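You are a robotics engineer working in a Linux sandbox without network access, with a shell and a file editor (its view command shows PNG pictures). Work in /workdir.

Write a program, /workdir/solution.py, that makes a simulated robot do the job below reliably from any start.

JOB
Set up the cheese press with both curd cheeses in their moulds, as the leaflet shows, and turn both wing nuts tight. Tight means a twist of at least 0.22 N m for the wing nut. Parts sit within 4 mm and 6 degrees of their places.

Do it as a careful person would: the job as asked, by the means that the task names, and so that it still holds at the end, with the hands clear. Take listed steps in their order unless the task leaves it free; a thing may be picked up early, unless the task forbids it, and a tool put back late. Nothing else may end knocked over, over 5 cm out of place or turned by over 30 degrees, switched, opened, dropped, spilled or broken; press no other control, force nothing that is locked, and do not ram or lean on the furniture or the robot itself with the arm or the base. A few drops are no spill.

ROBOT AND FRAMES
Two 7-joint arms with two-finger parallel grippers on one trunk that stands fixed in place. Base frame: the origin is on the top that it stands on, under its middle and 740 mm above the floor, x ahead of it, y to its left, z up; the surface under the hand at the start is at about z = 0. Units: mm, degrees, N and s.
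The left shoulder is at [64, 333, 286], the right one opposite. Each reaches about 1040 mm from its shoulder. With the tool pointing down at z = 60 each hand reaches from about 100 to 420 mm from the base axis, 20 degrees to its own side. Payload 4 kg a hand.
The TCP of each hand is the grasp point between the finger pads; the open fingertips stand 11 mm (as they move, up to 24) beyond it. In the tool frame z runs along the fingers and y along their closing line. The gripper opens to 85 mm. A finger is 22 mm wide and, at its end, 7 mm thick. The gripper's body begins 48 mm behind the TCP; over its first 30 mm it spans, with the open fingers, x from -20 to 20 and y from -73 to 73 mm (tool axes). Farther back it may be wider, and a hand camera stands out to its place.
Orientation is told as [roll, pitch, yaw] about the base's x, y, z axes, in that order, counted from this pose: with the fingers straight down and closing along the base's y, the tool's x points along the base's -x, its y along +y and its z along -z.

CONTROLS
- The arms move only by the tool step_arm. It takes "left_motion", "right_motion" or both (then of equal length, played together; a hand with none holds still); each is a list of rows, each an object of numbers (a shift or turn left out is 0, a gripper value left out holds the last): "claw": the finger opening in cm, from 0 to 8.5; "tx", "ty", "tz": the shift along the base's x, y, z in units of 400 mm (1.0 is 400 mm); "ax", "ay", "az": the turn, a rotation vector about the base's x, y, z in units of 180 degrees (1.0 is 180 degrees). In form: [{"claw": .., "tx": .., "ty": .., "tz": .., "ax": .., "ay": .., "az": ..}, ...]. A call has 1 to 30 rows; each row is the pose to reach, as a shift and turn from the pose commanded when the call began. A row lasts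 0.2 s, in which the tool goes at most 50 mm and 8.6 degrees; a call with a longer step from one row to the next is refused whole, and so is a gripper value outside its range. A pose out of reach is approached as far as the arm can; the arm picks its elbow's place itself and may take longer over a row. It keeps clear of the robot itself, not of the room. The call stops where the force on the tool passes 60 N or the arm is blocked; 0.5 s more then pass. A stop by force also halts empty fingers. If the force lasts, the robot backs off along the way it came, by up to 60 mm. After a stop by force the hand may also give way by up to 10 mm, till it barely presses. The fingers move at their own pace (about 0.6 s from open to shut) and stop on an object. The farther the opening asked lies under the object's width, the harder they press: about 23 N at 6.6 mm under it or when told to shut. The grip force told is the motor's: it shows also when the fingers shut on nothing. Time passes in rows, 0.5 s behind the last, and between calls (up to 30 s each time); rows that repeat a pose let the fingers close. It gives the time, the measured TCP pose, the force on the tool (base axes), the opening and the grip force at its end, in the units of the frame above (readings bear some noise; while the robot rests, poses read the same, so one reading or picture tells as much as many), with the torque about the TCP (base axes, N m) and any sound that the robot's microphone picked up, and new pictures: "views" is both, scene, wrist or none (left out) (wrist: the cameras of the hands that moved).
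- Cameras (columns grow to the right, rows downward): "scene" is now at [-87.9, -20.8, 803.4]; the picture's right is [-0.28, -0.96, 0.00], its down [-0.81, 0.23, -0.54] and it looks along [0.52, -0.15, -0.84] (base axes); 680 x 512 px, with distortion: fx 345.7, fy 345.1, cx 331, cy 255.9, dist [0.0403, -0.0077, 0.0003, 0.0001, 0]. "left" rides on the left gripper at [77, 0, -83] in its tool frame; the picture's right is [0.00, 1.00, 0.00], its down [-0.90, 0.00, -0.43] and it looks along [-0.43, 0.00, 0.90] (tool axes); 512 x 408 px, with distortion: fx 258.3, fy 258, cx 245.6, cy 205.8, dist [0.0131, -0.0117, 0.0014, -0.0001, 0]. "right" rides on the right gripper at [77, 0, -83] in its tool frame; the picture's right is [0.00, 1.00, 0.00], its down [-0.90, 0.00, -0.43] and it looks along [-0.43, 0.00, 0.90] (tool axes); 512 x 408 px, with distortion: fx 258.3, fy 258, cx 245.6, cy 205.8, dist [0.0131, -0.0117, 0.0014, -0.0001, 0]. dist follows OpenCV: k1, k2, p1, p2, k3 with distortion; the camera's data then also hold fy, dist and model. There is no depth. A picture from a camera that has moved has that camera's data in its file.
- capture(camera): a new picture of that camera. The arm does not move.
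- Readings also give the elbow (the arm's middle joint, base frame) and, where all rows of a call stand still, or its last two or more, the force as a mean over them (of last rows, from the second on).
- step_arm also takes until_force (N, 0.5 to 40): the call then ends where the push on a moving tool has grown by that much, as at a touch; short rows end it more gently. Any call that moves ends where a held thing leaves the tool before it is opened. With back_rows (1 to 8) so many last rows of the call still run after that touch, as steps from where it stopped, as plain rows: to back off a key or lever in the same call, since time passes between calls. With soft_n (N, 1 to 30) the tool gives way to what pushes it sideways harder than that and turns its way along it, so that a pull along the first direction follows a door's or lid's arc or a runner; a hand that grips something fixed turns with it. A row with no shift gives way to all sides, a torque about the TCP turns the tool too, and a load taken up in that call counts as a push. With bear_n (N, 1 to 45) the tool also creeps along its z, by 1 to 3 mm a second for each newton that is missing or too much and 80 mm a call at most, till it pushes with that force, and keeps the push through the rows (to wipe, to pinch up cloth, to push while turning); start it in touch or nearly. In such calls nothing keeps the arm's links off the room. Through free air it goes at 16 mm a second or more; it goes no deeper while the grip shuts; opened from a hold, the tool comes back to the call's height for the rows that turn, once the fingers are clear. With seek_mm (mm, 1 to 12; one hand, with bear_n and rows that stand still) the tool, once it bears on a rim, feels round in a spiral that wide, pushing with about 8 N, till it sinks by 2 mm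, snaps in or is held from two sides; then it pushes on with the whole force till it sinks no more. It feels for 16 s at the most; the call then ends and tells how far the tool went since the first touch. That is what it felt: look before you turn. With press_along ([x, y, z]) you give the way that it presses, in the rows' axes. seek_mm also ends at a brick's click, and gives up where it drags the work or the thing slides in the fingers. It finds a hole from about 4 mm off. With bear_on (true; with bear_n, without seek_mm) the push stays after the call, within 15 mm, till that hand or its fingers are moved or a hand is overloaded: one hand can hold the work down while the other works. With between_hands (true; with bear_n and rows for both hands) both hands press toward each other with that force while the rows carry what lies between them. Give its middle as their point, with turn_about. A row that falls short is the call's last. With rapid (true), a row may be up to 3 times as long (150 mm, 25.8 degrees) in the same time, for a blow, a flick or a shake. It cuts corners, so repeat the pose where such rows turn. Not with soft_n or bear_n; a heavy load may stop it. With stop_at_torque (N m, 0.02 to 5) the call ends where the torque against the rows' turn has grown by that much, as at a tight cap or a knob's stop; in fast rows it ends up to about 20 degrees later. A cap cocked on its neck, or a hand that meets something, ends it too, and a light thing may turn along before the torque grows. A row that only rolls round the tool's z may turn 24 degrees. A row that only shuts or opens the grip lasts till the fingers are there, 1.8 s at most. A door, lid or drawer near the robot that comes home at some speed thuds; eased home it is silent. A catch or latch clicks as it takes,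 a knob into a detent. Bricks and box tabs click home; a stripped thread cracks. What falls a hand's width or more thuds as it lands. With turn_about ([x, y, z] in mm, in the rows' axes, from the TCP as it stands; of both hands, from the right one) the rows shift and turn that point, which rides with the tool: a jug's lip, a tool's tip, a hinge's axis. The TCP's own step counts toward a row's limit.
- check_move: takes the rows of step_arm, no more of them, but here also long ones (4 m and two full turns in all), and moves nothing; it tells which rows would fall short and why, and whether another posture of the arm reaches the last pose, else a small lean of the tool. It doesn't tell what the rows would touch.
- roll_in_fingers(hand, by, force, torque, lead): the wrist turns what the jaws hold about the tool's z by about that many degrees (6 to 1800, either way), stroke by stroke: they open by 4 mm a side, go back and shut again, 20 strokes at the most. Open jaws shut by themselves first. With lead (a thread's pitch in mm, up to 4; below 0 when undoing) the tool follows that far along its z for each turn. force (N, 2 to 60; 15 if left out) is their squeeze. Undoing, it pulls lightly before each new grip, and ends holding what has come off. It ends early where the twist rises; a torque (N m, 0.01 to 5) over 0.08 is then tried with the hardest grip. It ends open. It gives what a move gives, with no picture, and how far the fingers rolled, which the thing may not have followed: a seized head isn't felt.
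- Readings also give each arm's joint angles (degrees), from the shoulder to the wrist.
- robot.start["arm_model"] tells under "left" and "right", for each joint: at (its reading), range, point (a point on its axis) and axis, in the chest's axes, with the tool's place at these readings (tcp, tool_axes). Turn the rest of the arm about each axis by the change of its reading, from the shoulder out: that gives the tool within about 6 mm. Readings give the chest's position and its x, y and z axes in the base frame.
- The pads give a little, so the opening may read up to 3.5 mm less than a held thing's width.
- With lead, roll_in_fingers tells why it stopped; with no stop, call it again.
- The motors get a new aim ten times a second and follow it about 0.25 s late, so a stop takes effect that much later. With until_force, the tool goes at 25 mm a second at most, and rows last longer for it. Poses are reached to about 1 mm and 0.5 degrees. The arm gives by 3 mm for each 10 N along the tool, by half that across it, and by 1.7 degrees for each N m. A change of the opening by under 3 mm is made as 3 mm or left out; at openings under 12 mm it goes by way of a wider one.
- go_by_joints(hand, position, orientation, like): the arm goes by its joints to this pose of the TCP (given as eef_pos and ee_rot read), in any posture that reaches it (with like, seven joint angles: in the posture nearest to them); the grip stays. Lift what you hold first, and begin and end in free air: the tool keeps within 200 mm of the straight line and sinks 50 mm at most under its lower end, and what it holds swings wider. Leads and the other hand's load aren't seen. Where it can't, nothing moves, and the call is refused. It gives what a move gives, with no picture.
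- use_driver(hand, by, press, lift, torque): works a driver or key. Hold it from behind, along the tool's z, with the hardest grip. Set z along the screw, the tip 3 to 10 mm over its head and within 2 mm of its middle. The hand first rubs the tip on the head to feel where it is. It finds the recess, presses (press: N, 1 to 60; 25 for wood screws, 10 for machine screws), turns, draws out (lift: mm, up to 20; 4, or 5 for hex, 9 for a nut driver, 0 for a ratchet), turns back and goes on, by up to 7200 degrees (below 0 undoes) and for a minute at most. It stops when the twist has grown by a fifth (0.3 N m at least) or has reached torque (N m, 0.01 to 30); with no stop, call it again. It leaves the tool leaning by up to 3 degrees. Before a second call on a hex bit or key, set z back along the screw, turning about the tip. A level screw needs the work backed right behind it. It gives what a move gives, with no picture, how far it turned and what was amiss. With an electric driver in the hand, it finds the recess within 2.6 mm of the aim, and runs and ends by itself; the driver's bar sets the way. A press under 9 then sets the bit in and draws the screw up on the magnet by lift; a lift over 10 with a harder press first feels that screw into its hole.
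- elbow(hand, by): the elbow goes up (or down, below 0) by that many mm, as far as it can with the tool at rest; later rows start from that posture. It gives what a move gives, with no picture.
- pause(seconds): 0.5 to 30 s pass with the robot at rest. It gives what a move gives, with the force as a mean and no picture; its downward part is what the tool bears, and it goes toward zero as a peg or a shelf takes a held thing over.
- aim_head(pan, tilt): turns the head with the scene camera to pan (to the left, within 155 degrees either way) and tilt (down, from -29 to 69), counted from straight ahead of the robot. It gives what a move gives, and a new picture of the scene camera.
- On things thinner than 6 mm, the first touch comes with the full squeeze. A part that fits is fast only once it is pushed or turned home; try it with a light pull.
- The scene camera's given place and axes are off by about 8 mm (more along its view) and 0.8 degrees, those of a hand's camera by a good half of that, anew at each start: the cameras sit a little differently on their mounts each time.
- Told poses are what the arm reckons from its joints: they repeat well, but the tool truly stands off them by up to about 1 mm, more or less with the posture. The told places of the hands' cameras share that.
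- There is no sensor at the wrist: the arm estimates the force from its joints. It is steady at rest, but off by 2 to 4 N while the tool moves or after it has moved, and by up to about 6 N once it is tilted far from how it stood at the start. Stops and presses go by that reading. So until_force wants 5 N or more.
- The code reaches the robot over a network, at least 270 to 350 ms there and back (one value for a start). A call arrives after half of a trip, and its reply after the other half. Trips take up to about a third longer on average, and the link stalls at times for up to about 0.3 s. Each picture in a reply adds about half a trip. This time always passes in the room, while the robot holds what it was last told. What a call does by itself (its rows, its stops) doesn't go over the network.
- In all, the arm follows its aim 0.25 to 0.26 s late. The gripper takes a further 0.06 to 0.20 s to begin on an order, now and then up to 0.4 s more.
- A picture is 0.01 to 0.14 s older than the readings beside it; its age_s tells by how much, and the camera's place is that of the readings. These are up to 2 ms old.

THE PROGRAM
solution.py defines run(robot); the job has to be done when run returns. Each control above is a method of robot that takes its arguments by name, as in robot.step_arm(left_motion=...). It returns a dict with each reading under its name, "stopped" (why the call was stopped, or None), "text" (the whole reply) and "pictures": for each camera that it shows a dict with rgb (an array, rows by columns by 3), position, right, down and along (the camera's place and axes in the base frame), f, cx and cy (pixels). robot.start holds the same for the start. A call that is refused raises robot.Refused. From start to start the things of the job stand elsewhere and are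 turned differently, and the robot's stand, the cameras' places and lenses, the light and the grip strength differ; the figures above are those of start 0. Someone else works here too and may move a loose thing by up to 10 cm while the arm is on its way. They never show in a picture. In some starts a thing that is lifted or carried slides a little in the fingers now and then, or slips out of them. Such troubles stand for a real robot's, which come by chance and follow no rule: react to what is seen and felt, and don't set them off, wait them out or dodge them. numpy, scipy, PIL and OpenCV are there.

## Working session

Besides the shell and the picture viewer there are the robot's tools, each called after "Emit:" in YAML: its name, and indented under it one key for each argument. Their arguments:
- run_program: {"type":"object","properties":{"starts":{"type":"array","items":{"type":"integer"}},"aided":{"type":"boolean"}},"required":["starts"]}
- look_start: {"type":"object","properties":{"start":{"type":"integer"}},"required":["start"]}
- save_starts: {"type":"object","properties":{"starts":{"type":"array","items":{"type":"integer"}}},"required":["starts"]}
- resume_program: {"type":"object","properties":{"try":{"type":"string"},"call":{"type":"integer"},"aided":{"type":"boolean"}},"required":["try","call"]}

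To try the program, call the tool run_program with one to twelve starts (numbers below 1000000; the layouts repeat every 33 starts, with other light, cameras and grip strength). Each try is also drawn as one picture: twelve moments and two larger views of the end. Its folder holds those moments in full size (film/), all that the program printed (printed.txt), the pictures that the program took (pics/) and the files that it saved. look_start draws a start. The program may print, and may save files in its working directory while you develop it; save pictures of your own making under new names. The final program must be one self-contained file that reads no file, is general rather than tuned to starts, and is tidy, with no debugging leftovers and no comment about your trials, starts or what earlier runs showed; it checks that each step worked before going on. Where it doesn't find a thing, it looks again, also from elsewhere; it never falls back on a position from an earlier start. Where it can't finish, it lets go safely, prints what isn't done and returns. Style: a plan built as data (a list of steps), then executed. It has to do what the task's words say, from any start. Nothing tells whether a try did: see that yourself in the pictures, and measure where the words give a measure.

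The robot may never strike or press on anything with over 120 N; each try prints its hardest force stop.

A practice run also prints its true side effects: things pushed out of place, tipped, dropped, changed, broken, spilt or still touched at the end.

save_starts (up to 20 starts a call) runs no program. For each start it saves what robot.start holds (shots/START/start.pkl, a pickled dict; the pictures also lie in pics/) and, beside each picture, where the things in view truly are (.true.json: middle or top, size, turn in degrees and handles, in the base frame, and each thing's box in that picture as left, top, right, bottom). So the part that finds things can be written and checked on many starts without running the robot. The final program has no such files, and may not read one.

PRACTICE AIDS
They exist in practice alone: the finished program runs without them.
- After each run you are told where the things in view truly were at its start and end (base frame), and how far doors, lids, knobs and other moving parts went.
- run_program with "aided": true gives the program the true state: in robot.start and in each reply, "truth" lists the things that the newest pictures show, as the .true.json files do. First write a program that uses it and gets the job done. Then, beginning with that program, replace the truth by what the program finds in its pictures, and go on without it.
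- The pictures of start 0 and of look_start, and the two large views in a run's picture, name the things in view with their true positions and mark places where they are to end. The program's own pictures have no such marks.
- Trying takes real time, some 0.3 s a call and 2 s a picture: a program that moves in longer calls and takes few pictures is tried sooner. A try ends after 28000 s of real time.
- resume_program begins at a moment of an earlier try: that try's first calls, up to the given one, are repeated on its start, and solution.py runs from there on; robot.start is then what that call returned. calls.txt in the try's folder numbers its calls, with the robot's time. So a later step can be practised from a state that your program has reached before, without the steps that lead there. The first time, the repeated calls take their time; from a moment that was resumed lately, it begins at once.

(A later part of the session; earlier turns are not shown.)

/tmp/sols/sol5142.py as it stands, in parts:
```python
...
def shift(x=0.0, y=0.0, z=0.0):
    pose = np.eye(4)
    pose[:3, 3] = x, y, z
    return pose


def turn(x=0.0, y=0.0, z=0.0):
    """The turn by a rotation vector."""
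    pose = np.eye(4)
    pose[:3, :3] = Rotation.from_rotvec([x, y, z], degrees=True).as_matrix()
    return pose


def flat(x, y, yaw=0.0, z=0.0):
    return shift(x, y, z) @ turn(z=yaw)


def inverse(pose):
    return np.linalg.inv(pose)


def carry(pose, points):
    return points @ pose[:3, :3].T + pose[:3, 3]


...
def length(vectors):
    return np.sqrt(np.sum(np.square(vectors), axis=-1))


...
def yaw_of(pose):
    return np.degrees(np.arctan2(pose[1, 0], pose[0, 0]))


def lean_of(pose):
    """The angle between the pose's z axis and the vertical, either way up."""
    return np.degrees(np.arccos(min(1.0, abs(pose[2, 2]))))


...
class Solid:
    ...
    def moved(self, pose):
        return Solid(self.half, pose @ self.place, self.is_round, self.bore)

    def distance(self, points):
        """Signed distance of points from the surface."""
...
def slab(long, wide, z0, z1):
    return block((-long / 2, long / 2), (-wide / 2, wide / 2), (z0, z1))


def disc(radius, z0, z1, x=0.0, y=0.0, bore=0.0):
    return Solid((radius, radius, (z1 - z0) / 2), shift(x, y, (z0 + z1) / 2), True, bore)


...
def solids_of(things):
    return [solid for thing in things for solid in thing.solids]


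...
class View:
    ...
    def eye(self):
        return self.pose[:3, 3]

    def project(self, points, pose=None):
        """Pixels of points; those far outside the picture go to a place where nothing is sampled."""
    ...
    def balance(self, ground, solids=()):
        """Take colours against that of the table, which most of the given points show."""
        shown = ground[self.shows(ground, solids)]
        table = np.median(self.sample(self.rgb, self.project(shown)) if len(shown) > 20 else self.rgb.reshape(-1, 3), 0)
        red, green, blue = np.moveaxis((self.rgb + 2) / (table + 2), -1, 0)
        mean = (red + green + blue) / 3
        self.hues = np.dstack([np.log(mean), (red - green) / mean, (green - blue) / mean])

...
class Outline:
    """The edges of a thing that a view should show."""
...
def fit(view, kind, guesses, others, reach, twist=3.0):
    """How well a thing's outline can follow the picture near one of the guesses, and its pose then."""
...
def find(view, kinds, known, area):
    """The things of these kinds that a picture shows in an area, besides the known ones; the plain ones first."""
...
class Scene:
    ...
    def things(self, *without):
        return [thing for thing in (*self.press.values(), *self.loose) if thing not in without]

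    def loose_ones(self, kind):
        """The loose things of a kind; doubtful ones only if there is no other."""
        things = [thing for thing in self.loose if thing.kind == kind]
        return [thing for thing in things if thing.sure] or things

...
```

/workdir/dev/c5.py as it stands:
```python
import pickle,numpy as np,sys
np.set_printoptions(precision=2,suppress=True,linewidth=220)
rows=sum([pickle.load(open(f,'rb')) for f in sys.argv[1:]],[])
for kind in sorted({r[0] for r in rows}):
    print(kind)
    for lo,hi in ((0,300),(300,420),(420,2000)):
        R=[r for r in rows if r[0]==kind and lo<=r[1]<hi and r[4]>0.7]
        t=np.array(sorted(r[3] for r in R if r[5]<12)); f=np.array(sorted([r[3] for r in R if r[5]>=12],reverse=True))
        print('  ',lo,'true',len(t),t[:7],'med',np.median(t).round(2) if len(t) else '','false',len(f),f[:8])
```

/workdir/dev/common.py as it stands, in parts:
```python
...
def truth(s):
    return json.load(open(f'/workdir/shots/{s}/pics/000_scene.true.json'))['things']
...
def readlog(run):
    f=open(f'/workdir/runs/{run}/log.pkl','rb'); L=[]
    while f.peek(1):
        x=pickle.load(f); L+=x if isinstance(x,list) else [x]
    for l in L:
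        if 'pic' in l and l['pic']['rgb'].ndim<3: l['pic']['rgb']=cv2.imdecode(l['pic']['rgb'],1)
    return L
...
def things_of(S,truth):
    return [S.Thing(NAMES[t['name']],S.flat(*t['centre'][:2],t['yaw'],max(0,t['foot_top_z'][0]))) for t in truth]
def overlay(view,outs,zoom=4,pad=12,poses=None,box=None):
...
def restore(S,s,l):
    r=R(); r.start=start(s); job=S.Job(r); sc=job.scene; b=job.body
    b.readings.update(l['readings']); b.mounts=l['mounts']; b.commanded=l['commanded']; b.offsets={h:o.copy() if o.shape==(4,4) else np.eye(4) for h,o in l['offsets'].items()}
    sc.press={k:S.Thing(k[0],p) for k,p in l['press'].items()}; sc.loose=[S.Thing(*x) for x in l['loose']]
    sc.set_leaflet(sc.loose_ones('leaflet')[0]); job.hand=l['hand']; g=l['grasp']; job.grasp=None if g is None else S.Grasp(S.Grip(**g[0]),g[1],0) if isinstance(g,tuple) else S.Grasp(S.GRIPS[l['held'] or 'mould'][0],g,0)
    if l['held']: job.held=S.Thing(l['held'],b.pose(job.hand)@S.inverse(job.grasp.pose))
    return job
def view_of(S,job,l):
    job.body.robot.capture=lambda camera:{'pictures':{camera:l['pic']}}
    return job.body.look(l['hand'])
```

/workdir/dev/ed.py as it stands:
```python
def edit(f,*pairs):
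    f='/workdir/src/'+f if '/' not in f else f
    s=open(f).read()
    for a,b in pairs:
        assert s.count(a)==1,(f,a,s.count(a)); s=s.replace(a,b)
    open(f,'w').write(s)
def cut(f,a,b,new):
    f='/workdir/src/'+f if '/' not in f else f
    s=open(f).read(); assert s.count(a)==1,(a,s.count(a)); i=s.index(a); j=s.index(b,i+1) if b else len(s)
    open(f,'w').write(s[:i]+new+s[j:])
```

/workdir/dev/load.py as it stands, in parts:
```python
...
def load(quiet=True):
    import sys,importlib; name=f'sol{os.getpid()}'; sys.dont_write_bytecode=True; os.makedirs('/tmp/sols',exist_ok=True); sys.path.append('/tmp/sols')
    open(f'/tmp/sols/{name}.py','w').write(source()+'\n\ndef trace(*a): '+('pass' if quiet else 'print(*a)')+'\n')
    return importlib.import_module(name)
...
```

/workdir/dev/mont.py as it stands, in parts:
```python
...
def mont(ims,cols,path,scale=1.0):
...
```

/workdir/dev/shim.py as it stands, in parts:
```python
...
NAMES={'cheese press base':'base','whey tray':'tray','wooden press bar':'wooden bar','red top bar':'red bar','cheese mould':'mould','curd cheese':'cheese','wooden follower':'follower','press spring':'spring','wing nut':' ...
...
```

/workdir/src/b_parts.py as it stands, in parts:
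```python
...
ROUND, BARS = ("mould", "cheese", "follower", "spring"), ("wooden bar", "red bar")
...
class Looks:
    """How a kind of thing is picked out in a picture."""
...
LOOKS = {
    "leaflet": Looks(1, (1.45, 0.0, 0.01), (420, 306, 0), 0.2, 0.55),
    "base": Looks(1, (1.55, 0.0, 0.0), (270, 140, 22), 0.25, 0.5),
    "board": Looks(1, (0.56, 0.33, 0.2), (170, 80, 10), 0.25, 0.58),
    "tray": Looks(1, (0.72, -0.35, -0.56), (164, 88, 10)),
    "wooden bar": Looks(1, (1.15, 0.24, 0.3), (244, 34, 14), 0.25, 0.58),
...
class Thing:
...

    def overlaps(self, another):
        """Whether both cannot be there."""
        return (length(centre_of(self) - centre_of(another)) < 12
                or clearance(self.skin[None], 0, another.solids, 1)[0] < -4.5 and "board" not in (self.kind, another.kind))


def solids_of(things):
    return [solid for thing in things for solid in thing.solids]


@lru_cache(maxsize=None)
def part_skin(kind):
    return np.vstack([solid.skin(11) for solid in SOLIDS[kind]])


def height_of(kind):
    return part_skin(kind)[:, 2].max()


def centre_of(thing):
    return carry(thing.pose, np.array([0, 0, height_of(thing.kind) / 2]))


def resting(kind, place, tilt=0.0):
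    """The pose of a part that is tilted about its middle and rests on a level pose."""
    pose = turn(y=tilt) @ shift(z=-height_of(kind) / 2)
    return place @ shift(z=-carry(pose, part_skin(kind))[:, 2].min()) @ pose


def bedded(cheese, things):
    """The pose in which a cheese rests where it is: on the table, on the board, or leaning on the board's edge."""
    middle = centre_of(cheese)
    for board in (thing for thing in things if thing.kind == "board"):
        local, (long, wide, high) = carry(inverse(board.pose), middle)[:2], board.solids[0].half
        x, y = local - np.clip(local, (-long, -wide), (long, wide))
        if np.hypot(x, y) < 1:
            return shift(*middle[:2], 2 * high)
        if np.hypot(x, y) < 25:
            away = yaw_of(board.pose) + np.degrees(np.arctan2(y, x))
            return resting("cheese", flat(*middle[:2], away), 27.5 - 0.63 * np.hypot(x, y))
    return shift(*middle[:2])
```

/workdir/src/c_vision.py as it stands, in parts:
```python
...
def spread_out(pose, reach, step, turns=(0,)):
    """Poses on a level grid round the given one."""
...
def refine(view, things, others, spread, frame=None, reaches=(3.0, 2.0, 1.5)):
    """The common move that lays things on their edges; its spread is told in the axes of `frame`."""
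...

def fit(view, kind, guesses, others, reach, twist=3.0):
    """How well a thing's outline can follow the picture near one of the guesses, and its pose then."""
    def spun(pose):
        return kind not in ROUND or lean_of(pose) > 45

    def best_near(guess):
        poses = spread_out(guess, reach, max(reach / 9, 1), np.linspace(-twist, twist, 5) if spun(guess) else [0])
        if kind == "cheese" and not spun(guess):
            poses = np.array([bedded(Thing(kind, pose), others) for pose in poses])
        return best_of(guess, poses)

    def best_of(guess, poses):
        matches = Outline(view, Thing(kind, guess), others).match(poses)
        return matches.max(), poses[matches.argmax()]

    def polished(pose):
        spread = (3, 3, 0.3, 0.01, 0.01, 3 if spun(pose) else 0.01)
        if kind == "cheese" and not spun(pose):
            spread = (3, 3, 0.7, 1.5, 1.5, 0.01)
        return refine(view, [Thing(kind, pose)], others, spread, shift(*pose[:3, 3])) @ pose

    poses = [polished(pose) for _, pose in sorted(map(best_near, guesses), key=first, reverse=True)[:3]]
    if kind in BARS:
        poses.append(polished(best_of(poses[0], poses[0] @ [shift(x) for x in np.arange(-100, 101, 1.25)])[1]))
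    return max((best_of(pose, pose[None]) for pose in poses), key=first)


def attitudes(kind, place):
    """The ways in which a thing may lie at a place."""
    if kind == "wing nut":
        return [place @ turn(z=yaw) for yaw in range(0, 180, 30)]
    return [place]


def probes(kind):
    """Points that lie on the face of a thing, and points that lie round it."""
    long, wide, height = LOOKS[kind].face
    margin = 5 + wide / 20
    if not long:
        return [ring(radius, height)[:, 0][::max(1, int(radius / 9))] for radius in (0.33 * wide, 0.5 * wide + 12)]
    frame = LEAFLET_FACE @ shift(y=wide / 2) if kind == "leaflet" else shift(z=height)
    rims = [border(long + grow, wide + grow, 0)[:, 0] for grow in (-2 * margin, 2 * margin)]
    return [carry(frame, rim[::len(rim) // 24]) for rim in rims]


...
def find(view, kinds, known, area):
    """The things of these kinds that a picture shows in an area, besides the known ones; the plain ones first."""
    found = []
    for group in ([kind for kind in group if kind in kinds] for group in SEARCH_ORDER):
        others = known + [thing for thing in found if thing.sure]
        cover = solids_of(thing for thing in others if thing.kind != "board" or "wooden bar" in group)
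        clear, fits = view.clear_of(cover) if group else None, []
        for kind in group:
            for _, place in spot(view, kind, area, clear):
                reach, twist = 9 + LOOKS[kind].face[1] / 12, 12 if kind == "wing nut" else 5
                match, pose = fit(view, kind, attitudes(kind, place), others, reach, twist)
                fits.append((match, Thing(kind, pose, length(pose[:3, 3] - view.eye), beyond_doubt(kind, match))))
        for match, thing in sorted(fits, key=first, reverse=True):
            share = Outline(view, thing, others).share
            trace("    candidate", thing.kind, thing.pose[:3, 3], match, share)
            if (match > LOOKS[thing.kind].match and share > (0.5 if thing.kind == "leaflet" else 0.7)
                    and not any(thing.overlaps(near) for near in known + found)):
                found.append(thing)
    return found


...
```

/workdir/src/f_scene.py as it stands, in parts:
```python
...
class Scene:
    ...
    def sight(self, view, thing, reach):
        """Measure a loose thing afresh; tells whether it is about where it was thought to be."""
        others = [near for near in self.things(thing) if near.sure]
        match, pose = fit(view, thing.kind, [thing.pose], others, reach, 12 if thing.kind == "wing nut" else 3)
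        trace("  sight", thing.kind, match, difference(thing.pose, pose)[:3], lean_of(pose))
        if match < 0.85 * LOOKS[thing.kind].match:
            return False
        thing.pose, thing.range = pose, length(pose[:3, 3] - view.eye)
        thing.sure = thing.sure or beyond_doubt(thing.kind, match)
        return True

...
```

```bash
cd /workdir/dev; python3 - <<'E'
from common import *; import load; S=load.load()
np.set_printoptions(precision=1,suppress=True,linewidth=200)
print(truth(0)[0])
for s in range(33):
    T=truth(s); b=[t for t in T if 'board' in t['name']]
    row=[]
    for t in T:
        if 'curd cheese' in t['name']:
            loc=S.carry(S.inverse(S.flat(*b[0]['centre'][:2],b[0]['yaw'])),np.array(t['centre'])) if b else None
            row.append(f"{loc} z{t['foot_top_z']} tilt{t['tilt']}")
    odd=[(t['name'],t['foot_top_z'],t['tilt']) for t in T if 'curd cheese' not in t['name'] and 'leaflet' not in t['name'] and (t['tilt']>2 or t['foot_top_z'][0]>2)]
    print(s,len(T),row,odd)
E
grep -v "candidate\|picture\|  sight\|  held\|truly" ../runs/014_start23/trace.txt | head -80
```

```text
{'name': 'cheese press base', 'centre': [284.0, -242.0, 80.0], 'size': [270.0, 140.0, 161.0], 'yaw': -159.0, 'tilt': 0, 'foot_top_z': [0.0, 161.0], 'box': [316, 222, 427, 342]}
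0 16 ['[231.5 276.5  17. ] z[0.0, 34.0] tilt0', '[102.5 -34.8  23. ] z[-2.0, 48.0] tilt16'] []
1 16 ['[-91.  110.9  17. ] z[0.0, 34.0] tilt0', '[ -1.2 -25.1  27. ] z[10.0, 44.0] tilt0'] []
2 16 ['[-111.7  181.    17. ] z[0.0, 34.0] tilt0', '[-62.9 -99.7  17. ] z[0.0, 34.0] tilt0'] []
3 16 ['[63.2 12.2 27. ] z[10.0, 44.0] tilt0', '[-129.8   91.8   17. ] z[0.0, 34.0] tilt0'] []
4 15 ['[-38.7 271.4  17. ] z[0.0, 34.0] tilt0', '[-72.5 -55.4  23. ] z[-2.0, 48.0] tilt17'] []
5 16 ['[ 96.2 200.8  17. ] z[0.0, 34.0] tilt0', '[137.2 -83.4  17. ] z[0.0, 34.0] tilt0'] []
6 16 ['[168.6 -43.1  17. ] z[0.0, 34.0] tilt0', '[ 47.2 -33.4  27. ] z[10.0, 44.0] tilt0'] []
7 16 ['[-135.1  178.9   17. ] z[0.0, 34.0] tilt0', '[-132.9  -76.4   17. ] z[0.0, 34.0] tilt0'] []
8 16 ['[-73. 186.  17.] z[0.0, 34.0] tilt0', '[193. -41.  17.] z[0.0, 34.0] tilt0'] []
9 15 ['[-63. 174.  17.] z[0.0, 34.0] tilt0'] []
10 15 ['[-244. -102.   17.] z[0.0, 34.0] tilt0', '[256. 173.  17.] z[0.0, 34.0] tilt0'] []
11 16 ['[167.7 -34.   17. ] z[0.0, 34.0] tilt0', '[55.8 37.2 27. ] z[10.0, 44.0] tilt0'] []
12 16 ['[ 23. 305.  17.] z[0.0, 34.0] tilt0', '[262.  91.  17.] z[0.0, 34.0] tilt0'] []
13 16 ['[-72.   22.3  27. ] z[10.0, 44.0] tilt0', '[ 148.8 -197.7   17. ] z[0.0, 34.0] tilt0'] []
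14 16 ['[161.2 -14.1  17. ] z[0.0, 34.0] tilt0', '[ -91.2 -133.6   17. ] z[0.0, 34.0] tilt0'] []
15 16 ['[129. 264.  17.] z[0.0, 34.0] tilt0', '[-128. -143.   17.] z[0.0, 34.0] tilt0'] []
16 16 ['[  41. -125.   17.] z[0.0, 34.0] tilt0', '[-137.  136.   17.] z[0.0, 34.0] tilt0'] []
17 16 ['[138.  -33.1  17. ] z[0.0, 34.0] tilt0', '[-51.5  23.5  27. ] z[10.0, 44.0] tilt0'] []
18 16 ['[-45. 121.  17.] z[0.0, 34.0] tilt0', '[64. 28. 27.] z[10.0, 44.0] tilt0'] []
19 16 ['[-269.  148.   17.] z[0.0, 34.0] tilt0', '[181. -59.  17.] z[0.0, 34.0] tilt0'] []
20 16 ['[ 30.9 -55.8  23. ] z[-3.0, 49.0] tilt16', '[110.9 108.2  17. ] z[0.0, 34.0] tilt0'] []
21 16 ['[67. 15. 27.] z[10.0, 44.0] tilt0', '[ 69. 249.  17.] z[0.0, 34.0] tilt0'] []
22 14 ['[-224.  -88.   17.] z[0.0, 34.0] tilt0'] []
23 16 ['[-81.6   1.6  27. ] z[10.0, 44.0] tilt0', '[198.8 202.7  17. ] z[0.0, 34.0] tilt0'] []
24 16 ['[ 206.5 -151.3   17. ] z[0.0, 34.0] tilt0', '[ 35.4 -19.8  27. ] z[10.0, 44.0] tilt0'] []
25 16 ['[260.  60.  17.] z[0.0, 34.0] tilt0', '[-84.  38.  27.] z[10.0, 44.0] tilt0'] []
26 16 ['[-168.1  268.1   17. ] z[0.0, 34.0] tilt0', '[50.5 32.6 27. ] z[10.0, 44.0] tilt0'] []
27 16 ['[-73.7  -3.1  27. ] z[10.0, 44.0] tilt0', '[ 59.5 -51.6  24. ] z[-2.0, 50.0] tilt20'] []
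28 16 ['[ -52. -113.   17.] z[0.0, 34.0] tilt0', '[141.  44.  17.] z[0.0, 34.0] tilt0'] []
29 16 ['[-207.6  149.4   17. ] z[0.0, 34.0] tilt0', '[-52.3  29.5  27. ] z[10.0, 44.0] tilt0'] []
30 16 ['[18.  0. 27.] z[10.0, 44.0] tilt0', '[ -45. -129.   17.] z[0.0, 34.0] tilt0'] []
31 16 ['[-54.6 -60.7  22. ] z[-1.0, 45.0] tilt15', '[104.9  10.4  22. ] z[-2.0, 47.0] tilt15'] []
32 16 ['[-280. -160.   17.] z[0.0, 34.0] tilt0', '[-149. -107.   17.] z[0.0, 34.0] tilt0'] []
0 STEP find the press call 0
0 STEP measure the camera of the left hand call 1
34 calibrated left [ 0.19  1.46 -0.82  0.38 -0.14 -0.03] [0.77 0.78 0.73 0.79]
34 STEP measure the camera of the right hand call 11
97 calibrated right [-1.09  1.03 -8.28  0.07 -0.26  0.08] [0.81 0.82 0.83 0.8 ]
97 STEP look for the parts call 21
97 explore right 38.32 232.21 ['board' 'red bar' 'cheese' 'follower' 'spring']
125 explore right 20.23 159.87 ['board' 'red bar' 'cheese' 'follower' 'spring']
143 explore left 12.82 120.80 ['board' 'cheese' 'follower' 'spring']
153 explore left 12.17 69.61 ['board' 'cheese' 'follower' 'spring']
160 explore left 5.47 40.21 ['board' 'cheese' 'follower' 'spring']
167 explore left 3.96 32.92 ['board' 'cheese' 'follower' 'spring']
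175 explore left 2.39 26.23 ['board' 'cheese' 'follower' 'spring']
183 explore left 2.23 19.46 ['board' 'follower' 'spring']
190 STEP set the tray in its place call 41
190 FETCH tray 0 left 2.56 [386.62 308.07   0.02] 0.00 (0, 42.6, 0) False
205   lower None 0.11 [1.8 0.6 0.6]
207   closed 2.70 37.40
215   press 0.76 0.48 [ 0.61 -0.73  0.05  0.   -0.   -0.03]
219   press 0.67 0.24 [ 0.06  0.03  0.34  0.   -0.    0.02]
230   lower stopped in row 18 (left hand): the force on the tool changed 1.49 [1.4 1.6 0.2]
236   seated tray 0.63 0.40 [-0.17 -0.45  0.2   0.02 -0.18  0.21]
238 STEP set the first mould in its place call 64
238 FETCH mould -1 left 1.10 [570.93 176.07   0.01] 0.00 (0, 0, 0) False
249   lower None -0.10 [ 1.5 -0.1  0.2]
250   closed 59.20 20.00
258   press 0.81 0.63 [-0.17  0.59 -0.    0.   -0.   -0.07]
262   press 0.79 0.63 [-0.41 -0.14  0.31  0.01 -0.    0.  ]
270   lower stopped in row 18 (left hand): the force on the tool changed 0.13 [0.8 0.3 1.3]
275   seated mould 0.71 0.05 [-0.19  0.05  0.12 -0.02  0.09  0.  ]
278 STEP set the second mould in its place call 86
278 FETCH mould 1 left 1.23 [699.53 384.38   0.  ] 0.00 (0, 0, 0) False
287   lower None -0.12 [1.5 0.  0.8]
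290   closed 59.50 20.10
296   press 0.70 0.61 [ 0.52 -0.21 -0.22  0.    0.    0.12]
300   press 0.71 0.46 [-0.08  0.09 -0.12 -0.    0.    0.05]
309   lower stopped in row 18 (left hand): the force on the tool changed 0.73 [1.1 0.9 1.1]
315   seated mould 0.63 0.05 [ 0.2  -0.24 -0.06 -0.21 -0.   -0.  ]
318 STEP set the first cheese in its place call 106
318 FETCH cheese -1 left 3.47 [177.72  -6.34   0.02] 0.00 (0, 0, 0) False
327 TROUBLE set the first cheese in its place the cheese is not where it was
334 FETCH cheese -1 left 3.99 [ 293.05 -331.22   -0.01] 15.00 (0, 0, 0) False
345   lower None -0.64 [-0.3 -0.4  0.2]
347   closed 50.00 8.60
354   press 0.80 0.64 [-0.15  0.21 -0.12  0.   -0.   -0.11]
357   press 0.79 0.62 [-0.12 -0.55  0.14  0.   -0.    0.  ]
365   lower None 0.16 [ 1.5 -0.2  0.2]
370   seated cheese 0.61 0.81 [ 1.07  0.11 -0.05  0.03  0.04  0.  ]
372 STEP set the second cheese in its place call 133
372 explore left 82.91 139.70 ['board' 'cheese' 'follower']
375 FETCH cheese 1 left 3.65 [176.76  -6.68   0.01] 0.00 (0, 0, 0) False
386 TROUBLE set the second cheese in its place the cheese is not where it was
392 explore left 85.92 143.85 ['board' 'cheese' 'follower']
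394 FETCH cheese 1 left 3.67 [174.32  -8.87   0.04] 0.00 (0, 0, 0) False
405 TROUBLE set the second cheese in its place the cheese is not where it was
412 explore left 86.00 143.89 ['board' 'cheese' 'follower']
414 FETCH cheese 1 left 3.66 [176.52  -7.96   0.02] 0.00 (0, 0, 0) False
424 TROUBLE set the second cheese in its place the cheese is not where it was
431 explore left 85.94 143.84 ['board' 'cheese' 'follower']
433 FETCH cheese 1 left 3.63 [176.94 -10.18   0.07] 0.00 (0, 0, 0) False
445 TROUBLE set the second cheese in its place the cheese is not where it was
452 explore left 85.65 143.89 ['board' 'cheese' 'follower']
454 FETCH cheese 1 left 3.64 [176.97  -7.51   0.02] 0.00 (0, 0, 0) False
465 TROUBLE set the second cheese in its place the cheese is not where it was
472 explore left 85.04 143.86 ['board' 'cheese' 'follower']
474 FETCH cheese 1 left 3.63 [176.25  -9.33   0.03] 0.00 (0, 0, 0) False
485 TROUBLE set the second cheese in its place the cheese is not where it was
492 explore left 84.02 143.85 ['board' 'cheese' 'follower']
495 FETCH cheese 1 left 3.67 [176.68  -6.87  -0.  ] 0.00 (0, 0, 0) False
507 TROUBLE set the second cheese in its place the cheese is not where it was
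513 explore left 84.01 143.85 ['board' 'cheese' 'follower']
516 FETCH cheese 1 left 3.69 [173.91  -5.35   0.03] 0.00 (0, 0, 0) False
527 TROUBLE set the second cheese in its place the cheese is not where it was
534 explore left 85.71 143.87 ['board' 'cheese' 'follower']
536 FETCH cheese 1 left 3.65 [177.28 -10.18   0.06] 0.00 (0, 0, 0) False
547 TROUBLE set the second cheese in its place the cheese is not where it was
554 explore left 86.06 143.89 ['board' 'cheese' 'follower']
556 FETCH cheese 1 left 3.66 [174.18  -8.36   0.03] 0.00 (0, 0, 0) False
567 TROUBLE set the second cheese in its place the cheese is not where it was
567 STEP stand clear call 220
```

```bash
cd /workdir/dev; cat > c4.py <<'E'
import sys,time; from common import *; import load; S=load.load(); from mont import mont
np.set_printoptions(precision=2,suppress=True,linewidth=200)
rows=[]; crops=[]
for run in sys.argv[2:]:
  s=int(run.split('start')[1]); L=readlog(run); last=None
  for i,l in enumerate(L):
    if i<8 and i%4!=3 or l['held'] and i%3 or i>70: continue
    job=restore(S,s,l); job.body.mounts=L[-1]['mounts']; v=view_of(S,job,l); sc=job.scene
    if last is not None and S.length(v.eye-last)<30: continue
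    last=v.eye
    if v.eye[2]<150: continue
    if job.held: v.screens+=job.held.solids
    known=list(sc.press.values())+sc.loose_ones('leaflet')
    v.balance(sc.ground,S.solids_of(sc.things()))
    cand=[]; S.trace=lambda *a: cand.append(a)
    S.find(v,[k for k in S.LOOKS if k not in('leaflet','base')],known,sc.area)
    T=[(NAMES[t['name']],np.array(t['centre'])) for t in l['truth']]
    for _,kind,p,match,share in cand:
        d=min([S.length(c[:2]-p[:2]) for k,c in T if k==kind and c[2]<30]+[999])
        px=v.project(p+(0,0,10)); x,y=px.astype(int); im=np.pad(l['pic']['rgb'],((40,40),(40,40),(0,0)))[max(y,0):max(y,0)+80,max(x,0):max(x,0)+80]
        rows.append((kind,S.length(p-v.eye),0,match,share,d,run,i,im))
pickle.dump(rows,open(sys.argv[1],'wb'))
E
time (python3 c4.py /tmp/r1.pkl 014_start5 014_start23 014_start0 013_start1 > /tmp/a.txt &  python3 c4.py /tmp/r2.pkl 014_start25 014_start11 014_start2 > /tmp/b.txt; wait); python3 c5.py /tmp/r1.pkl /tmp/r2.pkl
```

```text
Still running in the background as job /tmp/bash_jobs.1000/8483ff86129f (pid 5182).
```

```bash
cd /workdir/runs; grep -n -v "candidate\|picture\|  sight\|  held\|truly" 014_start11/trace.txt | sed -n '55,120p' | cut -c1-200; cat 014_start11/printed.txt | head -30
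```

```text
330:425 FETCH follower -1 left 3.68 [744.47 199.83  -0.01] 0.00 (0, 0, 0) False
336:436   lower None -0.20 [-0.3 -0.2 -0.2]
337:438   closed 27.70 21.10
344:447   press 0.79 0.67 [ 0.11  0.6  -0.29 -0.    0.    0.08]
348:450   press 0.80 0.54 [ 0.06 -0.41 -0.05  0.    0.    0.07]
352:458   lower None -1.25 [-0.8 -0.5 -1.1]
354:463   seated follower 0.77 0.72 [-0.64 -0.12 -0.46 -0.07 -0.18 -0.  ]
355:465 STEP set the second follower in its place call 174
356:465 explore left 82.16 140.29 ['follower']
359:469 FETCH follower 1 left 2.93 [400.71 398.88  -0.01] 0.00 (0, 0, 0) False
365:478   lower None 0.03 [-0.8 -1.3 -1.8]
366:480   closed 28.10 23.50
373:489   press 0.84 0.71 [ 0.15  0.26 -0.04 -0.    0.   -0.12]
377:492   press 0.84 0.61 [-0.02 -0.03  0.47 -0.    0.01 -0.01]
381:499   lower None -1.74 [ 0.3 -1.5 -0.6]
383:505   seated follower 0.80 0.86 [-0.57 -0.42 -0.73 -0.09 -0.2  -0.  ]
384:507 STEP set the wooden bar in its place call 197
385:507 FETCH wooden bar 0 right 12.69 [-74.6   74.26  -0.01] 45.00 (55, 0, 0) True
392:536   lower None -0.25 [ 3.7 -3.6  3.3]
393:538   closed 33.80 26.70
396:540 TROUBLE set the wooden bar in its place the right arm has no clear way
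397:546 TROUBLE set the wooden bar in its place the right arm has no clear way
398:549 TROUBLE set the wooden bar in its place the right arm has no clear way
399:553 TROUBLE set the wooden bar in its place the right arm has no clear way
400:556 TROUBLE set the wooden bar in its place the right arm has no clear way
401:560 TROUBLE set the wooden bar in its place the right arm has no clear way
402:563 TROUBLE set the wooden bar in its place the right arm has no clear way
403:566 TROUBLE set the wooden bar in its place the right arm has no clear way
404:570 TROUBLE set the wooden bar in its place the right arm has no clear way
405:573 TROUBLE set the wooden bar in its place the right arm has no clear way
406:573 STEP stand clear call 217
407:573 TROUBLE stand clear the right arm has no clear way
408:578 TROUBLE stand clear the right arm has no clear way
409:580 TROUBLE stand clear the right arm has no clear way
410:583 TROUBLE stand clear the right arm has no clear way
411:585 TROUBLE stand clear the right arm has no clear way
412:587 TROUBLE stand clear the right arm has no clear way
413:590 TROUBLE stand clear the right arm has no clear way
414:592 TROUBLE stand clear the right arm has no clear way
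415:594 TROUBLE stand clear the right arm has no clear way
416:596 TROUBLE stand clear the right arm has no clear way
set the first follower in its place: the follower is not where it was
set the wooden bar in its place: the right arm has no clear way
set the wooden bar in its place: the right arm has no clear way
set the wooden bar in its place: the right arm has no clear way
set the wooden bar in its place: the right arm has no clear way
set the wooden bar in its place: the right arm has no clear way
set the wooden bar in its place: the right arm has no clear way
set the wooden bar in its place: the right arm has no clear way
set the wooden bar in its place: the right arm has no clear way
set the wooden bar in its place: the right arm has no clear way
set the wooden bar in its place: the right arm has no clear way
stand clear: the right arm has no clear way
stand clear: the right arm has no clear way
stand clear: the right arm has no clear way
stand clear: the right arm has no clear way
stand clear: the right arm has no clear way
stand clear: the right arm has no clear way
stand clear: the right arm has no clear way
stand clear: the right arm has no clear way
stand clear: the right arm has no clear way
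stand clear: the right arm has no clear way
Not done: set the wooden bar in its place; set the first spring in its place; set the second spring in its place; set the red bar in its place; set the first wing nut in its place; set the second wing nut in its place; turn the first wing nut down to the bar; turn the second wing nut tight; turn the first wing nut tight; try the second wing nut again
```

```bash
cat /tmp/bash_jobs.1000/8483ff86129f/std*; cat /tmp/a.txt /tmp/b.txt
```

```text
real	12m27.939s
user	20m23.215s
sys	0m18.600s
board
   0 true 21 [0.37 0.43 0.44 0.45 0.45 0.48 0.51] med 0.57 false 77 [0.44 0.44 0.42 0.41 0.41 0.41 0.4  0.4 ]
   300 true 29 [0.33 0.46 0.46 0.46 0.47 0.47 0.48] med 0.49 false 57 [0.51 0.45 0.45 0.43 0.43 0.41 0.4  0.38]
   420 true 17 [0.34 0.42 0.45 0.52 0.55 0.62 0.62] med 0.68 false 74 [0.83 0.68 0.64 0.55 0.55 0.54 0.53 0.5 ]
cheese
   0 true 71 [0.27 0.27 0.28 0.28 0.28 0.28 0.28] med 0.44 false 5 [0.16 0.12 0.1  0.08 0.03]
   300 true 31 [0.53 0.58 0.61 0.62 0.64 0.65 0.65] med 0.7 false 4 [0.56 0.55 0.17 0.06]
   420 true 28 [0.44 0.49 0.51 0.55 0.6  0.63 0.63] med 0.65 false 3 [0.61 0.61 0.29]
follower
   0 true 34 [0.53 0.53 0.55 0.57 0.58 0.61 0.62] med 0.68 false 60 [0.48 0.48 0.43 0.41 0.4  0.38 0.38 0.37]
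   300 true 18 [0.38 0.54 0.57 0.57 0.58 0.62 0.64] med 0.66 false 46 [0.66 0.6  0.6  0.5  0.5  0.49 0.38 0.28]
   420 true 37 [0.32 0.39 0.44 0.45 0.45 0.45 0.45] med 0.56 false 66 [0.61 0.59 0.5  0.49 0.48 0.41 0.37 0.35]
mould
   0 true 32 [0.13 0.27 0.28 0.38 0.45 0.52 0.56] med 0.76 false 102 [0.3  0.28 0.27 0.27 0.26 0.26 0.25 0.24]
   300 true 9 [0.62 0.7  0.79 0.79 0.79 0.81 0.83] med 0.79 false 86 [0.49 0.47 0.45 0.43 0.41 0.33 0.33 0.33]
   420 true 27 [0.58 0.59 0.63 0.64 0.65 0.65 0.66] med 0.73 false 112 [0.33 0.29 0.28 0.28 0.27 0.27 0.26 0.26]
red bar
   0 true 7 [0.4  0.76 0.76 0.76 0.84 0.84 0.84] med 0.76 false 1 [0.13]
   300 true 25 [0.57 0.64 0.64 0.64 0.64 0.67 0.67] med 0.79 false 9 [0.71 0.6  0.48 0.48 0.43 0.41 0.33 0.26]
   420 true 78 [0.63 0.63 0.63 0.63 0.64 0.64 0.65] med 0.69 false 27 [0.7  0.67 0.66 0.66 0.65 0.62 0.62 0.61]
spring
   0 true 39 [0.33 0.33 0.34 0.35 0.36 0.38 0.42] med 0.5 false 61 [0.3  0.28 0.28 0.27 0.27 0.26 0.26 0.25]
   300 true 36 [0.25 0.25 0.26 0.27 0.27 0.27 0.3 ] med 0.38 false 46 [0.36 0.35 0.31 0.3  0.29 0.28 0.28 0.28]
   420 true 20 [0.04 0.14 0.15 0.17 0.18 0.22 0.24] med 0.31 false 72 [0.33 0.32 0.31 0.28 0.28 0.28 0.28 0.27]
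tray
   0 true 6 [0.63 0.68 0.8  0.81 0.82 0.84] med 0.8 false 4 [0.5  0.48 0.4  0.4 ]
   300 true 2 [0.75 0.86] med 0.8 false 3 [0.74 0.48 0.08]
   420 true 16 [0.51 0.55 0.56 0.58 0.63 0.67 0.68] med 0.7 false 16 [0.36 0.35 0.33 0.31 0.3  0.3  0.3  0.29]
wing nut
   0 true 36 [0.23 0.51 0.55 0.56 0.58 0.59 0.6 ] med 0.63 false 60 [0.29 0.27 0.27 0.26 0.25 0.25 0.24 0.24]
   300 true 51 [0.42 0.43 0.47 0.47 0.48 0.5  0.51] med 0.59 false 74 [0.36 0.34 0.33 0.32 0.31 0.29 0.29 0.28]
   420 true 45 [0.25 0.31 0.31 0.31 0.32 0.32 0.33] med 0.44 false 68 [0.4  0.33 0.33 0.3  0.3  0.29 0.29 0.28]
wooden bar
   0 true 37 [0.64 0.64 0.64 0.7  0.7  0.71 0.71] med 0.9 false 32 [0.78 0.75 0.66 0.56 0.53 0.53 0.52 0.52]
   300 true 40 [0.49 0.64 0.64 0.64 0.65 0.65 0.65] med 0.78 false 20 [0.75 0.66 0.6  0.57 0.52 0.51 0.49 0.43]
   420 true 82 [0.51 0.62 0.64 0.64 0.64 0.64 0.64] med 0.76 false 43 [0.68 0.64 0.57 0.55 0.55 0.55 0.51 0.5 ]
```

```bash
cd /workdir/dev; cat > c11.py <<'E'
import sys,time; from common import *; import load; S=load.load(); from mont import mont
np.set_printoptions(precision=2,suppress=True,linewidth=200)
rows=sum([pickle.load(open(f,'rb')) for f in ('/tmp/r1.pkl','/tmp/r2.pkl')],[])
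R=[r for r in rows if r[0]=='board' and r[4]>0.7 and r[5]<12 and r[1]<420]
R.sort(key=lambda r:r[3]); ims=[]; logs={}
for r in R[::len(R)//8][:9]:
    run,i=r[6:8]; s=int(run.split('start')[1]); L=logs.get(run) or logs.setdefault(run,readlog(run)); l=L[i]
    job=restore(S,s,l); job.body.mounts=L[-1]['mounts']; v=view_of(S,job,l)
    t=[t for t in things_of(S,truth(s)) if t.kind=='board'][0]
    m,p=S.fit(v,'board',[t.pose],[],6); t.pose=p
    print(run,i,r[3],m,[x['size'] for x in truth(s) if 'board' in x['name']])
    ims.append(cv2.resize(overlay(v,[S.Outline(v,t)],zoom=500),(500,400)))
mont(ims,3,'/workdir/v/c9.png')
E
python3 c11.py
```

```text
014_start23 37 0.33049745044135503 0.25770730487330534 [[170.0, 80.0, 10.0]]
014_start25 49 0.4558021368772695 0.46678826765861325 [[170.0, 80.0, 10.0]]
014_start25 63 0.47888137738752995 0.4789327687815235 [[170.0, 80.0, 10.0]]
014_start25 54 0.49029832794540923 0.49076537491171723 [[170.0, 80.0, 10.0]]
014_start23 65 0.5117668641008751 0.5120858258275381 [[170.0, 80.0, 10.0]]
014_start11 34 0.5666017404919633 0.5652243312880028 [[170.0, 80.0, 10.0]]
014_start2 40 0.6613130059622856 0.6649458371115217 [[170.0, 80.0, 10.0]]
014_start0 45 0.7777952860440404 0.7778545621310496 [[170.0, 80.0, 10.0]]
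014_start2 63 0.8254831184341209 0.8252436177507927 [[170.0, 80.0, 10.0]]
```

View /workdir/v/c9.png

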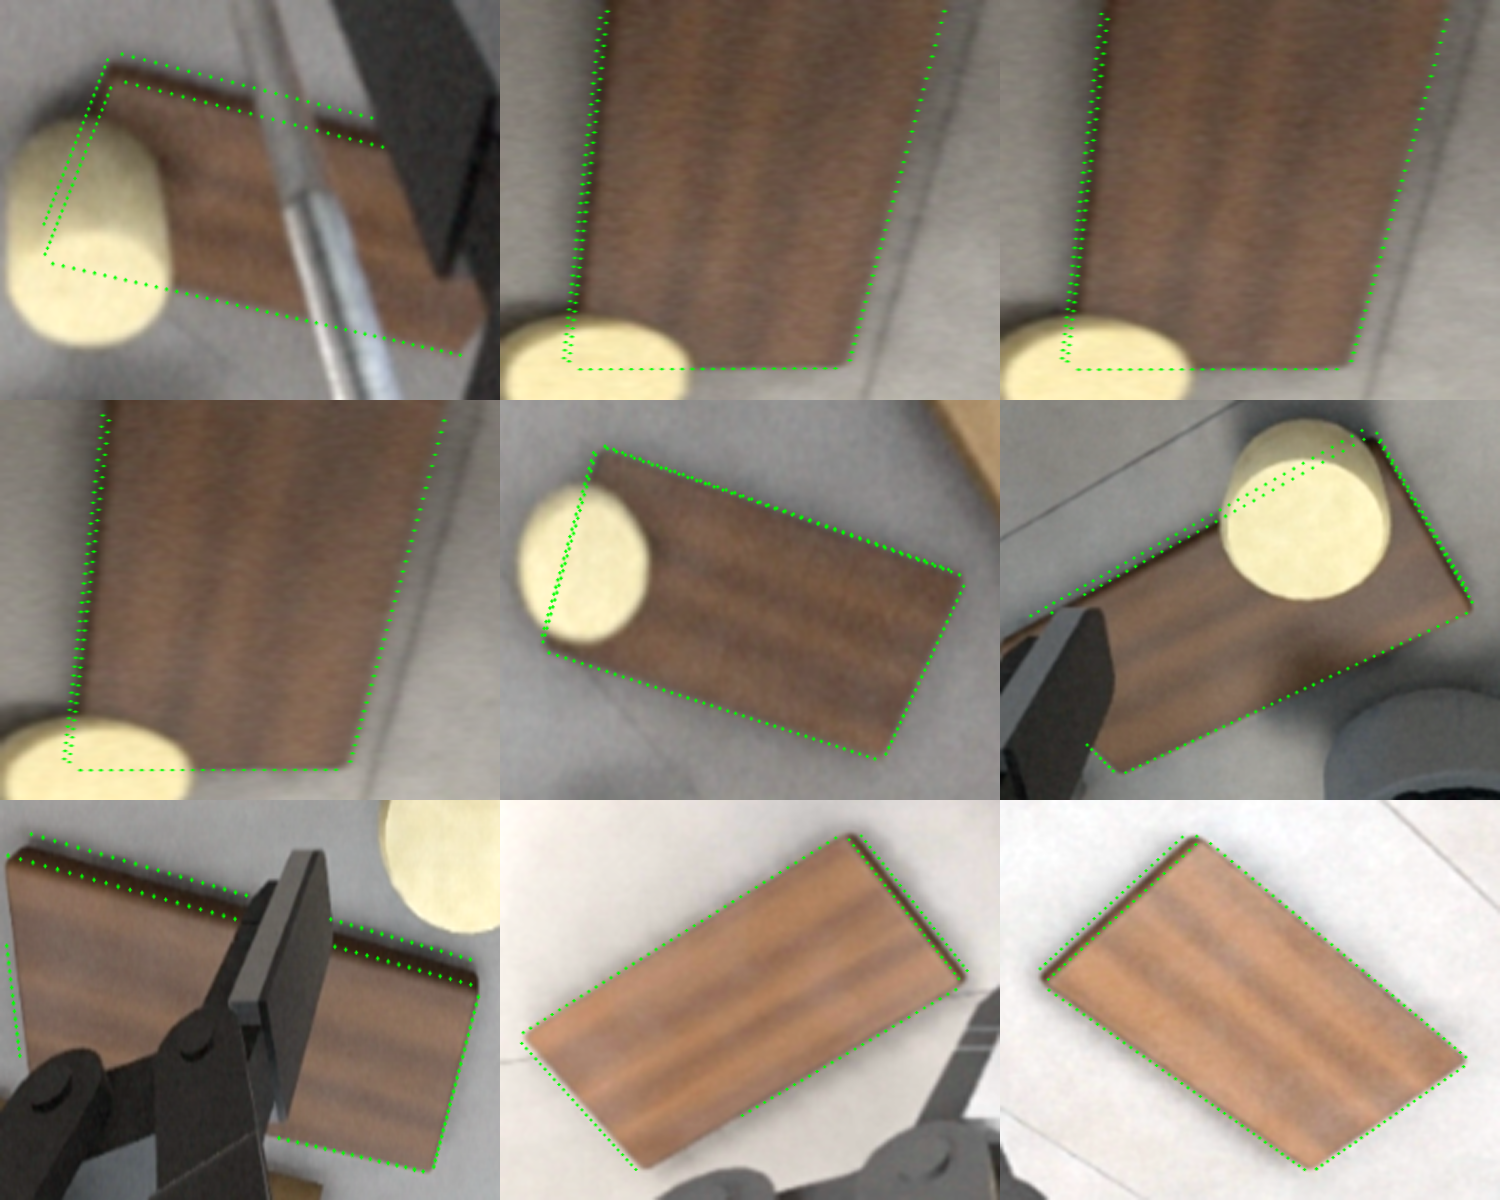

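```bash
cd /workdir/dev; python3 - <<'E'
from ed import *
cut('b_parts.py','''def bedded(cheese, things):''',None,'')
s=open('/workdir/src/b_parts.py').read().rstrip()+'\n'; open('/workdir/src/b_parts.py','w').write(s)
cut('b_parts.py','    def overlaps(self, another):','def solids_of(','''    def overlaps(self, another):
        """Whether both cannot lie there; a cheese may lie on the board."""
        if {self.kind, another.kind} == {"board", "cheese"}:
            return False
        return any(footprint(one.kind).moved(one.pose).distance(two.skin).min() < -5
                   for one, two in ((self, another), (another, self))) or length(centre_of(self) - centre_of(another)) < 12


''')
edit('b_parts.py',('def centre_of(thing):','''@lru_cache(maxsize=None)
def footprint(kind):
    """An upright solid that stands where a thing covers the table."""
    long, wide = 2 * np.abs(part_skin(kind)[:, :2]).max(0)
    return disc(long / 2, -10, 60) if kind in ROUND else slab(long, 190 if kind == "leaflet" else wide, -10, 60)


def centre_of(thing):'''),
('"board": Looks(1, (0.56, 0.33, 0.2), (170, 80, 10), 0.25, 0.58)','"board": Looks(1, (0.56, 0.33, 0.2), (170, 80, 10), 0.25, 0.43)'))
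cut('c_vision.py','def fit(view, kind, guesses','def probes(kind):','''def fit(view, kind, guesses, others, reach, twist=3.0):
    """How well a thing's outline can follow the picture near one of the guesses, and its pose then."""
    def spun(pose):
        return kind not in ROUND or lean_of(pose) > 45

    def best_near(guess):
        turns = np.linspace(-twist, twist, 5) if spun(guess) else [0]
        return best_of(guess, spread_out(guess, reach, max(reach / 9, 1), turns))

    def best_of(guess, poses):
        matches = Outline(view, Thing(kind, guess), others).match(poses)
        return matches.max() - 0.04 * (lean_of(guess) > 5), poses[matches.argmax()]

    def polished(pose):
        spread = (3, 3, 1.5, 4, 4, 0.01) if 5 < lean_of(pose) < 45 else (3, 3, 0.3, 0.01, 0.01, 3 if spun(pose) else 0.01)
        return refine(view, [Thing(kind, pose)], others, spread, shift(*pose[:3, 3])) @ pose

    poses = [polished(pose) for _, pose in sorted(map(best_near, guesses), key=first, reverse=True)[:3]]
    if kind in BARS:
        poses.append(polished(best_of(poses[0], poses[0] @ [shift(x) for x in np.arange(-100, 101, 1.25)])[1]))
    return max((best_of(pose, pose[None]) for pose in poses), key=first)


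def attitudes(thing, eye):
    """The poses that a thing may have which looks from the eye to be about where it is."""
    poses = [np.eye(4)]
    if thing.kind == "wing nut":
        poses += [turn(z=yaw) for yaw in range(30, 180, 30)]
    if thing.kind == "cheese":
        poses += [shift(z=height_of("board"))] + [resting("cheese", turn(z=yaw), 17) for yaw in range(0, 360, 30)]
    sight_line, yaw = centre_of(thing) - eye, 0 if thing.kind in ROUND else yaw_of(thing.pose)
    return [flat(*(eye + sight_line * (height - eye[2]) / sight_line[2])[:2], yaw) @ pose
            for pose in poses for height in [centre_of(Thing(thing.kind, pose))[2]]]


''')
edit('c_vision.py',('attitudes(kind, place), others','attitudes(Thing(kind, place), view.eye), others'),
('''            if (match > LOOKS[thing.kind].match and share > (0.5 if thing.kind == "leaflet" else 0.7)
                    and not any(thing.overlaps(near) for near in known + found)):
                found.append(thing)
''','''            rivals = [near for near in known + found if thing.overlaps(near)]
            if (match > LOOKS[thing.kind].match and share > (0.5 if thing.kind == "leaflet" else 0.7)
                    and not any(near.sure or not thing.sure for near in rivals)):
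                found = [near for near in found if near not in rivals] + [thing]
'''))
edit('f_scene.py',('''        match, pose = fit(view, thing.kind, [thing.pose], others, reach, 12 if thing.kind == "wing nut" else 3)
''','''        guesses = [thing.pose] + (attitudes(thing, view.eye) if reach > 5 else [])
        match, pose = fit(view, thing.kind, guesses, others, reach, 12 if thing.kind == "wing nut" else 3)
'''))
E
cat > c12.py <<'E'
import sys,time; from common import *; import load; S=load.load(); from mont import mont
np.set_printoptions(precision=1,suppress=True,linewidth=200)
for run in sys.argv[1:]:
  s=int(run.split('start')[1]); L=readlog(run); last=None; n=0
  for i,l in enumerate(L):
    if i<8 or l['held'] or not l['truth']: continue
    try: job=restore(S,s,l)
    except Exception as e: print(run,e); break
    v=view_of(S,job,l); sc=job.scene
    if last is not None and S.length(v.eye-last)<20: continue
    last=v.eye
    for t in l['truth']:
        if t['name']=='curd cheese' and t['centre'][2]<30:
            c=np.array(t['centre']); th=S.Thing('cheese',S.shift(*c-(3,4,17)))
            if S.Outline(v,th,list(sc.press.values())).share<0.7 or S.length(c-v.eye)>450: continue
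            t0=time.time(); m,p=S.fit(v,'cheese',S.attitudes(th,v.eye),list(sc.press.values()),12); n+=1
            if n<14: print(run,i,round(S.length(c-v.eye)),f'{m:.2f}',S.centre_of(S.Thing('cheese',p))-c,c[2],t['tilt'],round(S.lean_of(p)),f'{time.time()-t0:.1f}s',flush=True)
E
time (python3 c12.py 014_start23 014_start0 013_start1 009_start27 > /tmp/a.txt &  python3 c12.py 014_start25 014_start11 014_start2 > /tmp/b.txt; wait); cat /tmp/a.txt /tmp/b.txt
```

```text
014_start23 12 353 0.78 [0.4 1.4 0. ] 27.0 0 0 0.2s
014_start23 14 401 0.72 [0.5 1.2 0. ] 27.0 0 0 0.3s
014_start23 14 401 0.62 [-0.1  2.5  6.3] 17.0 0 17 0.3s
014_start23 37 337 0.64 [0.4 0.8 0. ] 27.0 0 0 0.3s
014_start23 38 194 0.70 [0.2 0.7 0.1] 27.0 0 0 0.3s
014_start23 39 142 0.57 [0.3 1.  0. ] 27.0 0 0 0.3s
014_start23 40 211 0.73 [ 0.9 -0.3 10. ] 17.0 0 0 0.3s
014_start23 41 161 0.56 [-0.6  0.7  6.6] 17.0 0 17 0.3s
014_start23 47 355 0.76 [ 0.5 -0.3  0. ] 27.0 0 0 0.3s
014_start23 48 194 0.59 [ 0.8 -0.2  0. ] 27.0 0 0 0.3s
014_start23 49 143 0.58 [ 0.5  0.3 -0. ] 27.0 0 0 0.3s
014_start23 50 360 0.75 [-0.3  0.4  0. ] 27.0 0 0 0.3s
014_start23 51 193 0.59 [ 1.2 -0.4  0. ] 27.0 0 0 0.3s
014_start0 8 366 0.81 [ 0.8 -0.9  6.2] 17.0 0 17 0.3s
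014_start0 8 424 0.74 [ 0.7 -1.6 -0.1] 23.0 16 16 0.3s
014_start0 10 393 0.69 [ 2.2  4.2 10. ] 17.0 0 0 0.3s
014_start0 11 360 0.71 [ 0.6 -0.6  0.1] 23.0 16 16 0.3s
014_start0 35 201 0.73 [ 2.1 -1.9  4. ] 23.0 16 0 0.3s
014_start0 36 152 0.67 [-0.1 -1.4 -0.5] 23.0 16 17 0.3s
014_start0 42 206 0.83 [-0.4  0.5 10. ] 17.0 0 0 0.3s
014_start0 43 155 0.65 [ 1.  -2.3  5.3] 17.0 0 17 0.3s
013_start1 8 419 0.71 [ 2.  -0.7  0. ] 27.0 0 0 0.3s
013_start1 9 361 0.86 [ 1.3  0.6 10. ] 17.0 0 0 0.2s
013_start1 17 337 0.63 [-0.1 -0.5 -0. ] 17.0 0 0 0.3s
013_start1 32 202 0.77 [ 1.2 -1.   0. ] 17.0 0 0 0.3s
013_start1 32 250 0.68 [-0.   0.1 -0. ] 27.0 0 0 0.2s
013_start1 33 141 0.72 [ 0.2 -2.6  7.1] 17.0 0 17 0.2s
013_start1 34 259 0.65 [ 1.2 -2.  -0. ] 17.0 0 0 0.3s
013_start1 34 201 0.73 [ 1.  -0.3  0. ] 27.0 0 0 0.3s
013_start1 35 225 0.58 [ 0.9 -2.1 -0. ] 17.0 0 0 0.2s
013_start1 35 155 0.64 [ 1.  -0.5  0. ] 27.0 0 0 0.3s
013_start1 41 202 0.83 [ 0.7 -1.3  0. ] 17.0 0 0 0.3s
013_start1 42 154 0.74 [ 0.9 -1.3  0. ] 17.0 0 0 0.3s
013_start1 44 371 0.82 [-0.6  1.3  6.1] 17.0 0 17 0.3s
009_start27 'mounts'
014_start25 8 417 0.62 [ 0.9 -1.5 -0. ] 17.0 0 0 0.3s
014_start25 10 405 0.69 [ 4.6  1.5 10. ] 17.0 0 0 0.3s
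014_start25 12 434 0.65 [ 3.2  5.3 10. ] 17.0 0 0 0.3s
014_start25 37 211 0.61 [-0.4  0.   6.2] 17.0 0 17 0.3s
014_start25 38 160 0.46 [-0.2 -1.2  0. ] 17.0 0 0 0.3s
014_start25 44 206 0.74 [1.2 0.2 0.1] 27.0 0 0 0.3s
014_start25 45 151 0.58 [0.5 0.2 0.2] 27.0 0 0 0.3s
014_start25 46 366 0.78 [-0.9 -1.6  0. ] 27.0 0 0 0.3s
014_start25 47 202 0.60 [1.4 0.7 0. ] 27.0 0 0 0.3s
014_start25 48 149 0.57 [1.1 0.3 0.1] 27.0 0 0 0.3s
014_start25 49 366 0.78 [ 1.  -0.6  0. ] 27.0 0 0 0.3s
014_start25 50 202 0.58 [1.2 0.1 0. ] 27.0 0 0 0.3s
014_start25 51 366 0.79 [-0.8  0.2  0. ] 27.0 0 0 0.3s
014_start11 8 375 0.78 [3.  1.7 6. ] 17.0 0 17 0.3s
014_start11 8 429 0.73 [1.3 0.1 0. ] 27.0 0 0 0.3s
014_start11 12 448 0.74 [ 0.7  1.5 -0. ] 27.0 0 0 0.3s
014_start11 34 248 0.72 [ 0.4  1.5 -0.1] 17.0 0 0 0.3s
014_start11 34 202 0.86 [-0.6  1.5  0.1] 27.0 0 0 0.3s
014_start11 35 215 0.69 [-0.3  1.6 -0. ] 17.0 0 0 0.3s
014_start11 35 157 0.76 [-1.   1.7 -0. ] 27.0 0 0 0.3s
014_start11 41 207 0.78 [0.8 1.6 0. ] 17.0 0 0 0.3s
014_start11 42 157 0.58 [0.2 1.7 0. ] 17.0 0 0 0.3s
014_start2 18 276 0.61 [ 0.6 -1.  -0. ] 17.0 0 0 0.3s
014_start2 24 296 0.68 [ 0.3 -0.3 -0. ] 17.0 0 0 0.3s
014_start2 32 203 0.76 [0.1 0.4 0.1] 17.0 0 0 0.3s
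014_start2 33 154 0.66 [ 0.1  0.1 -0. ] 17.0 0 0 0.3s
014_start2 39 205 0.78 [0.1 0.7 0. ] 17.0 0 0 0.3s
014_start2 40 154 0.72 [0.2 0.8 0. ] 17.0 0 0 0.3s
real	0m18.623s
user	0m32.323s
sys	0m0.503s
```

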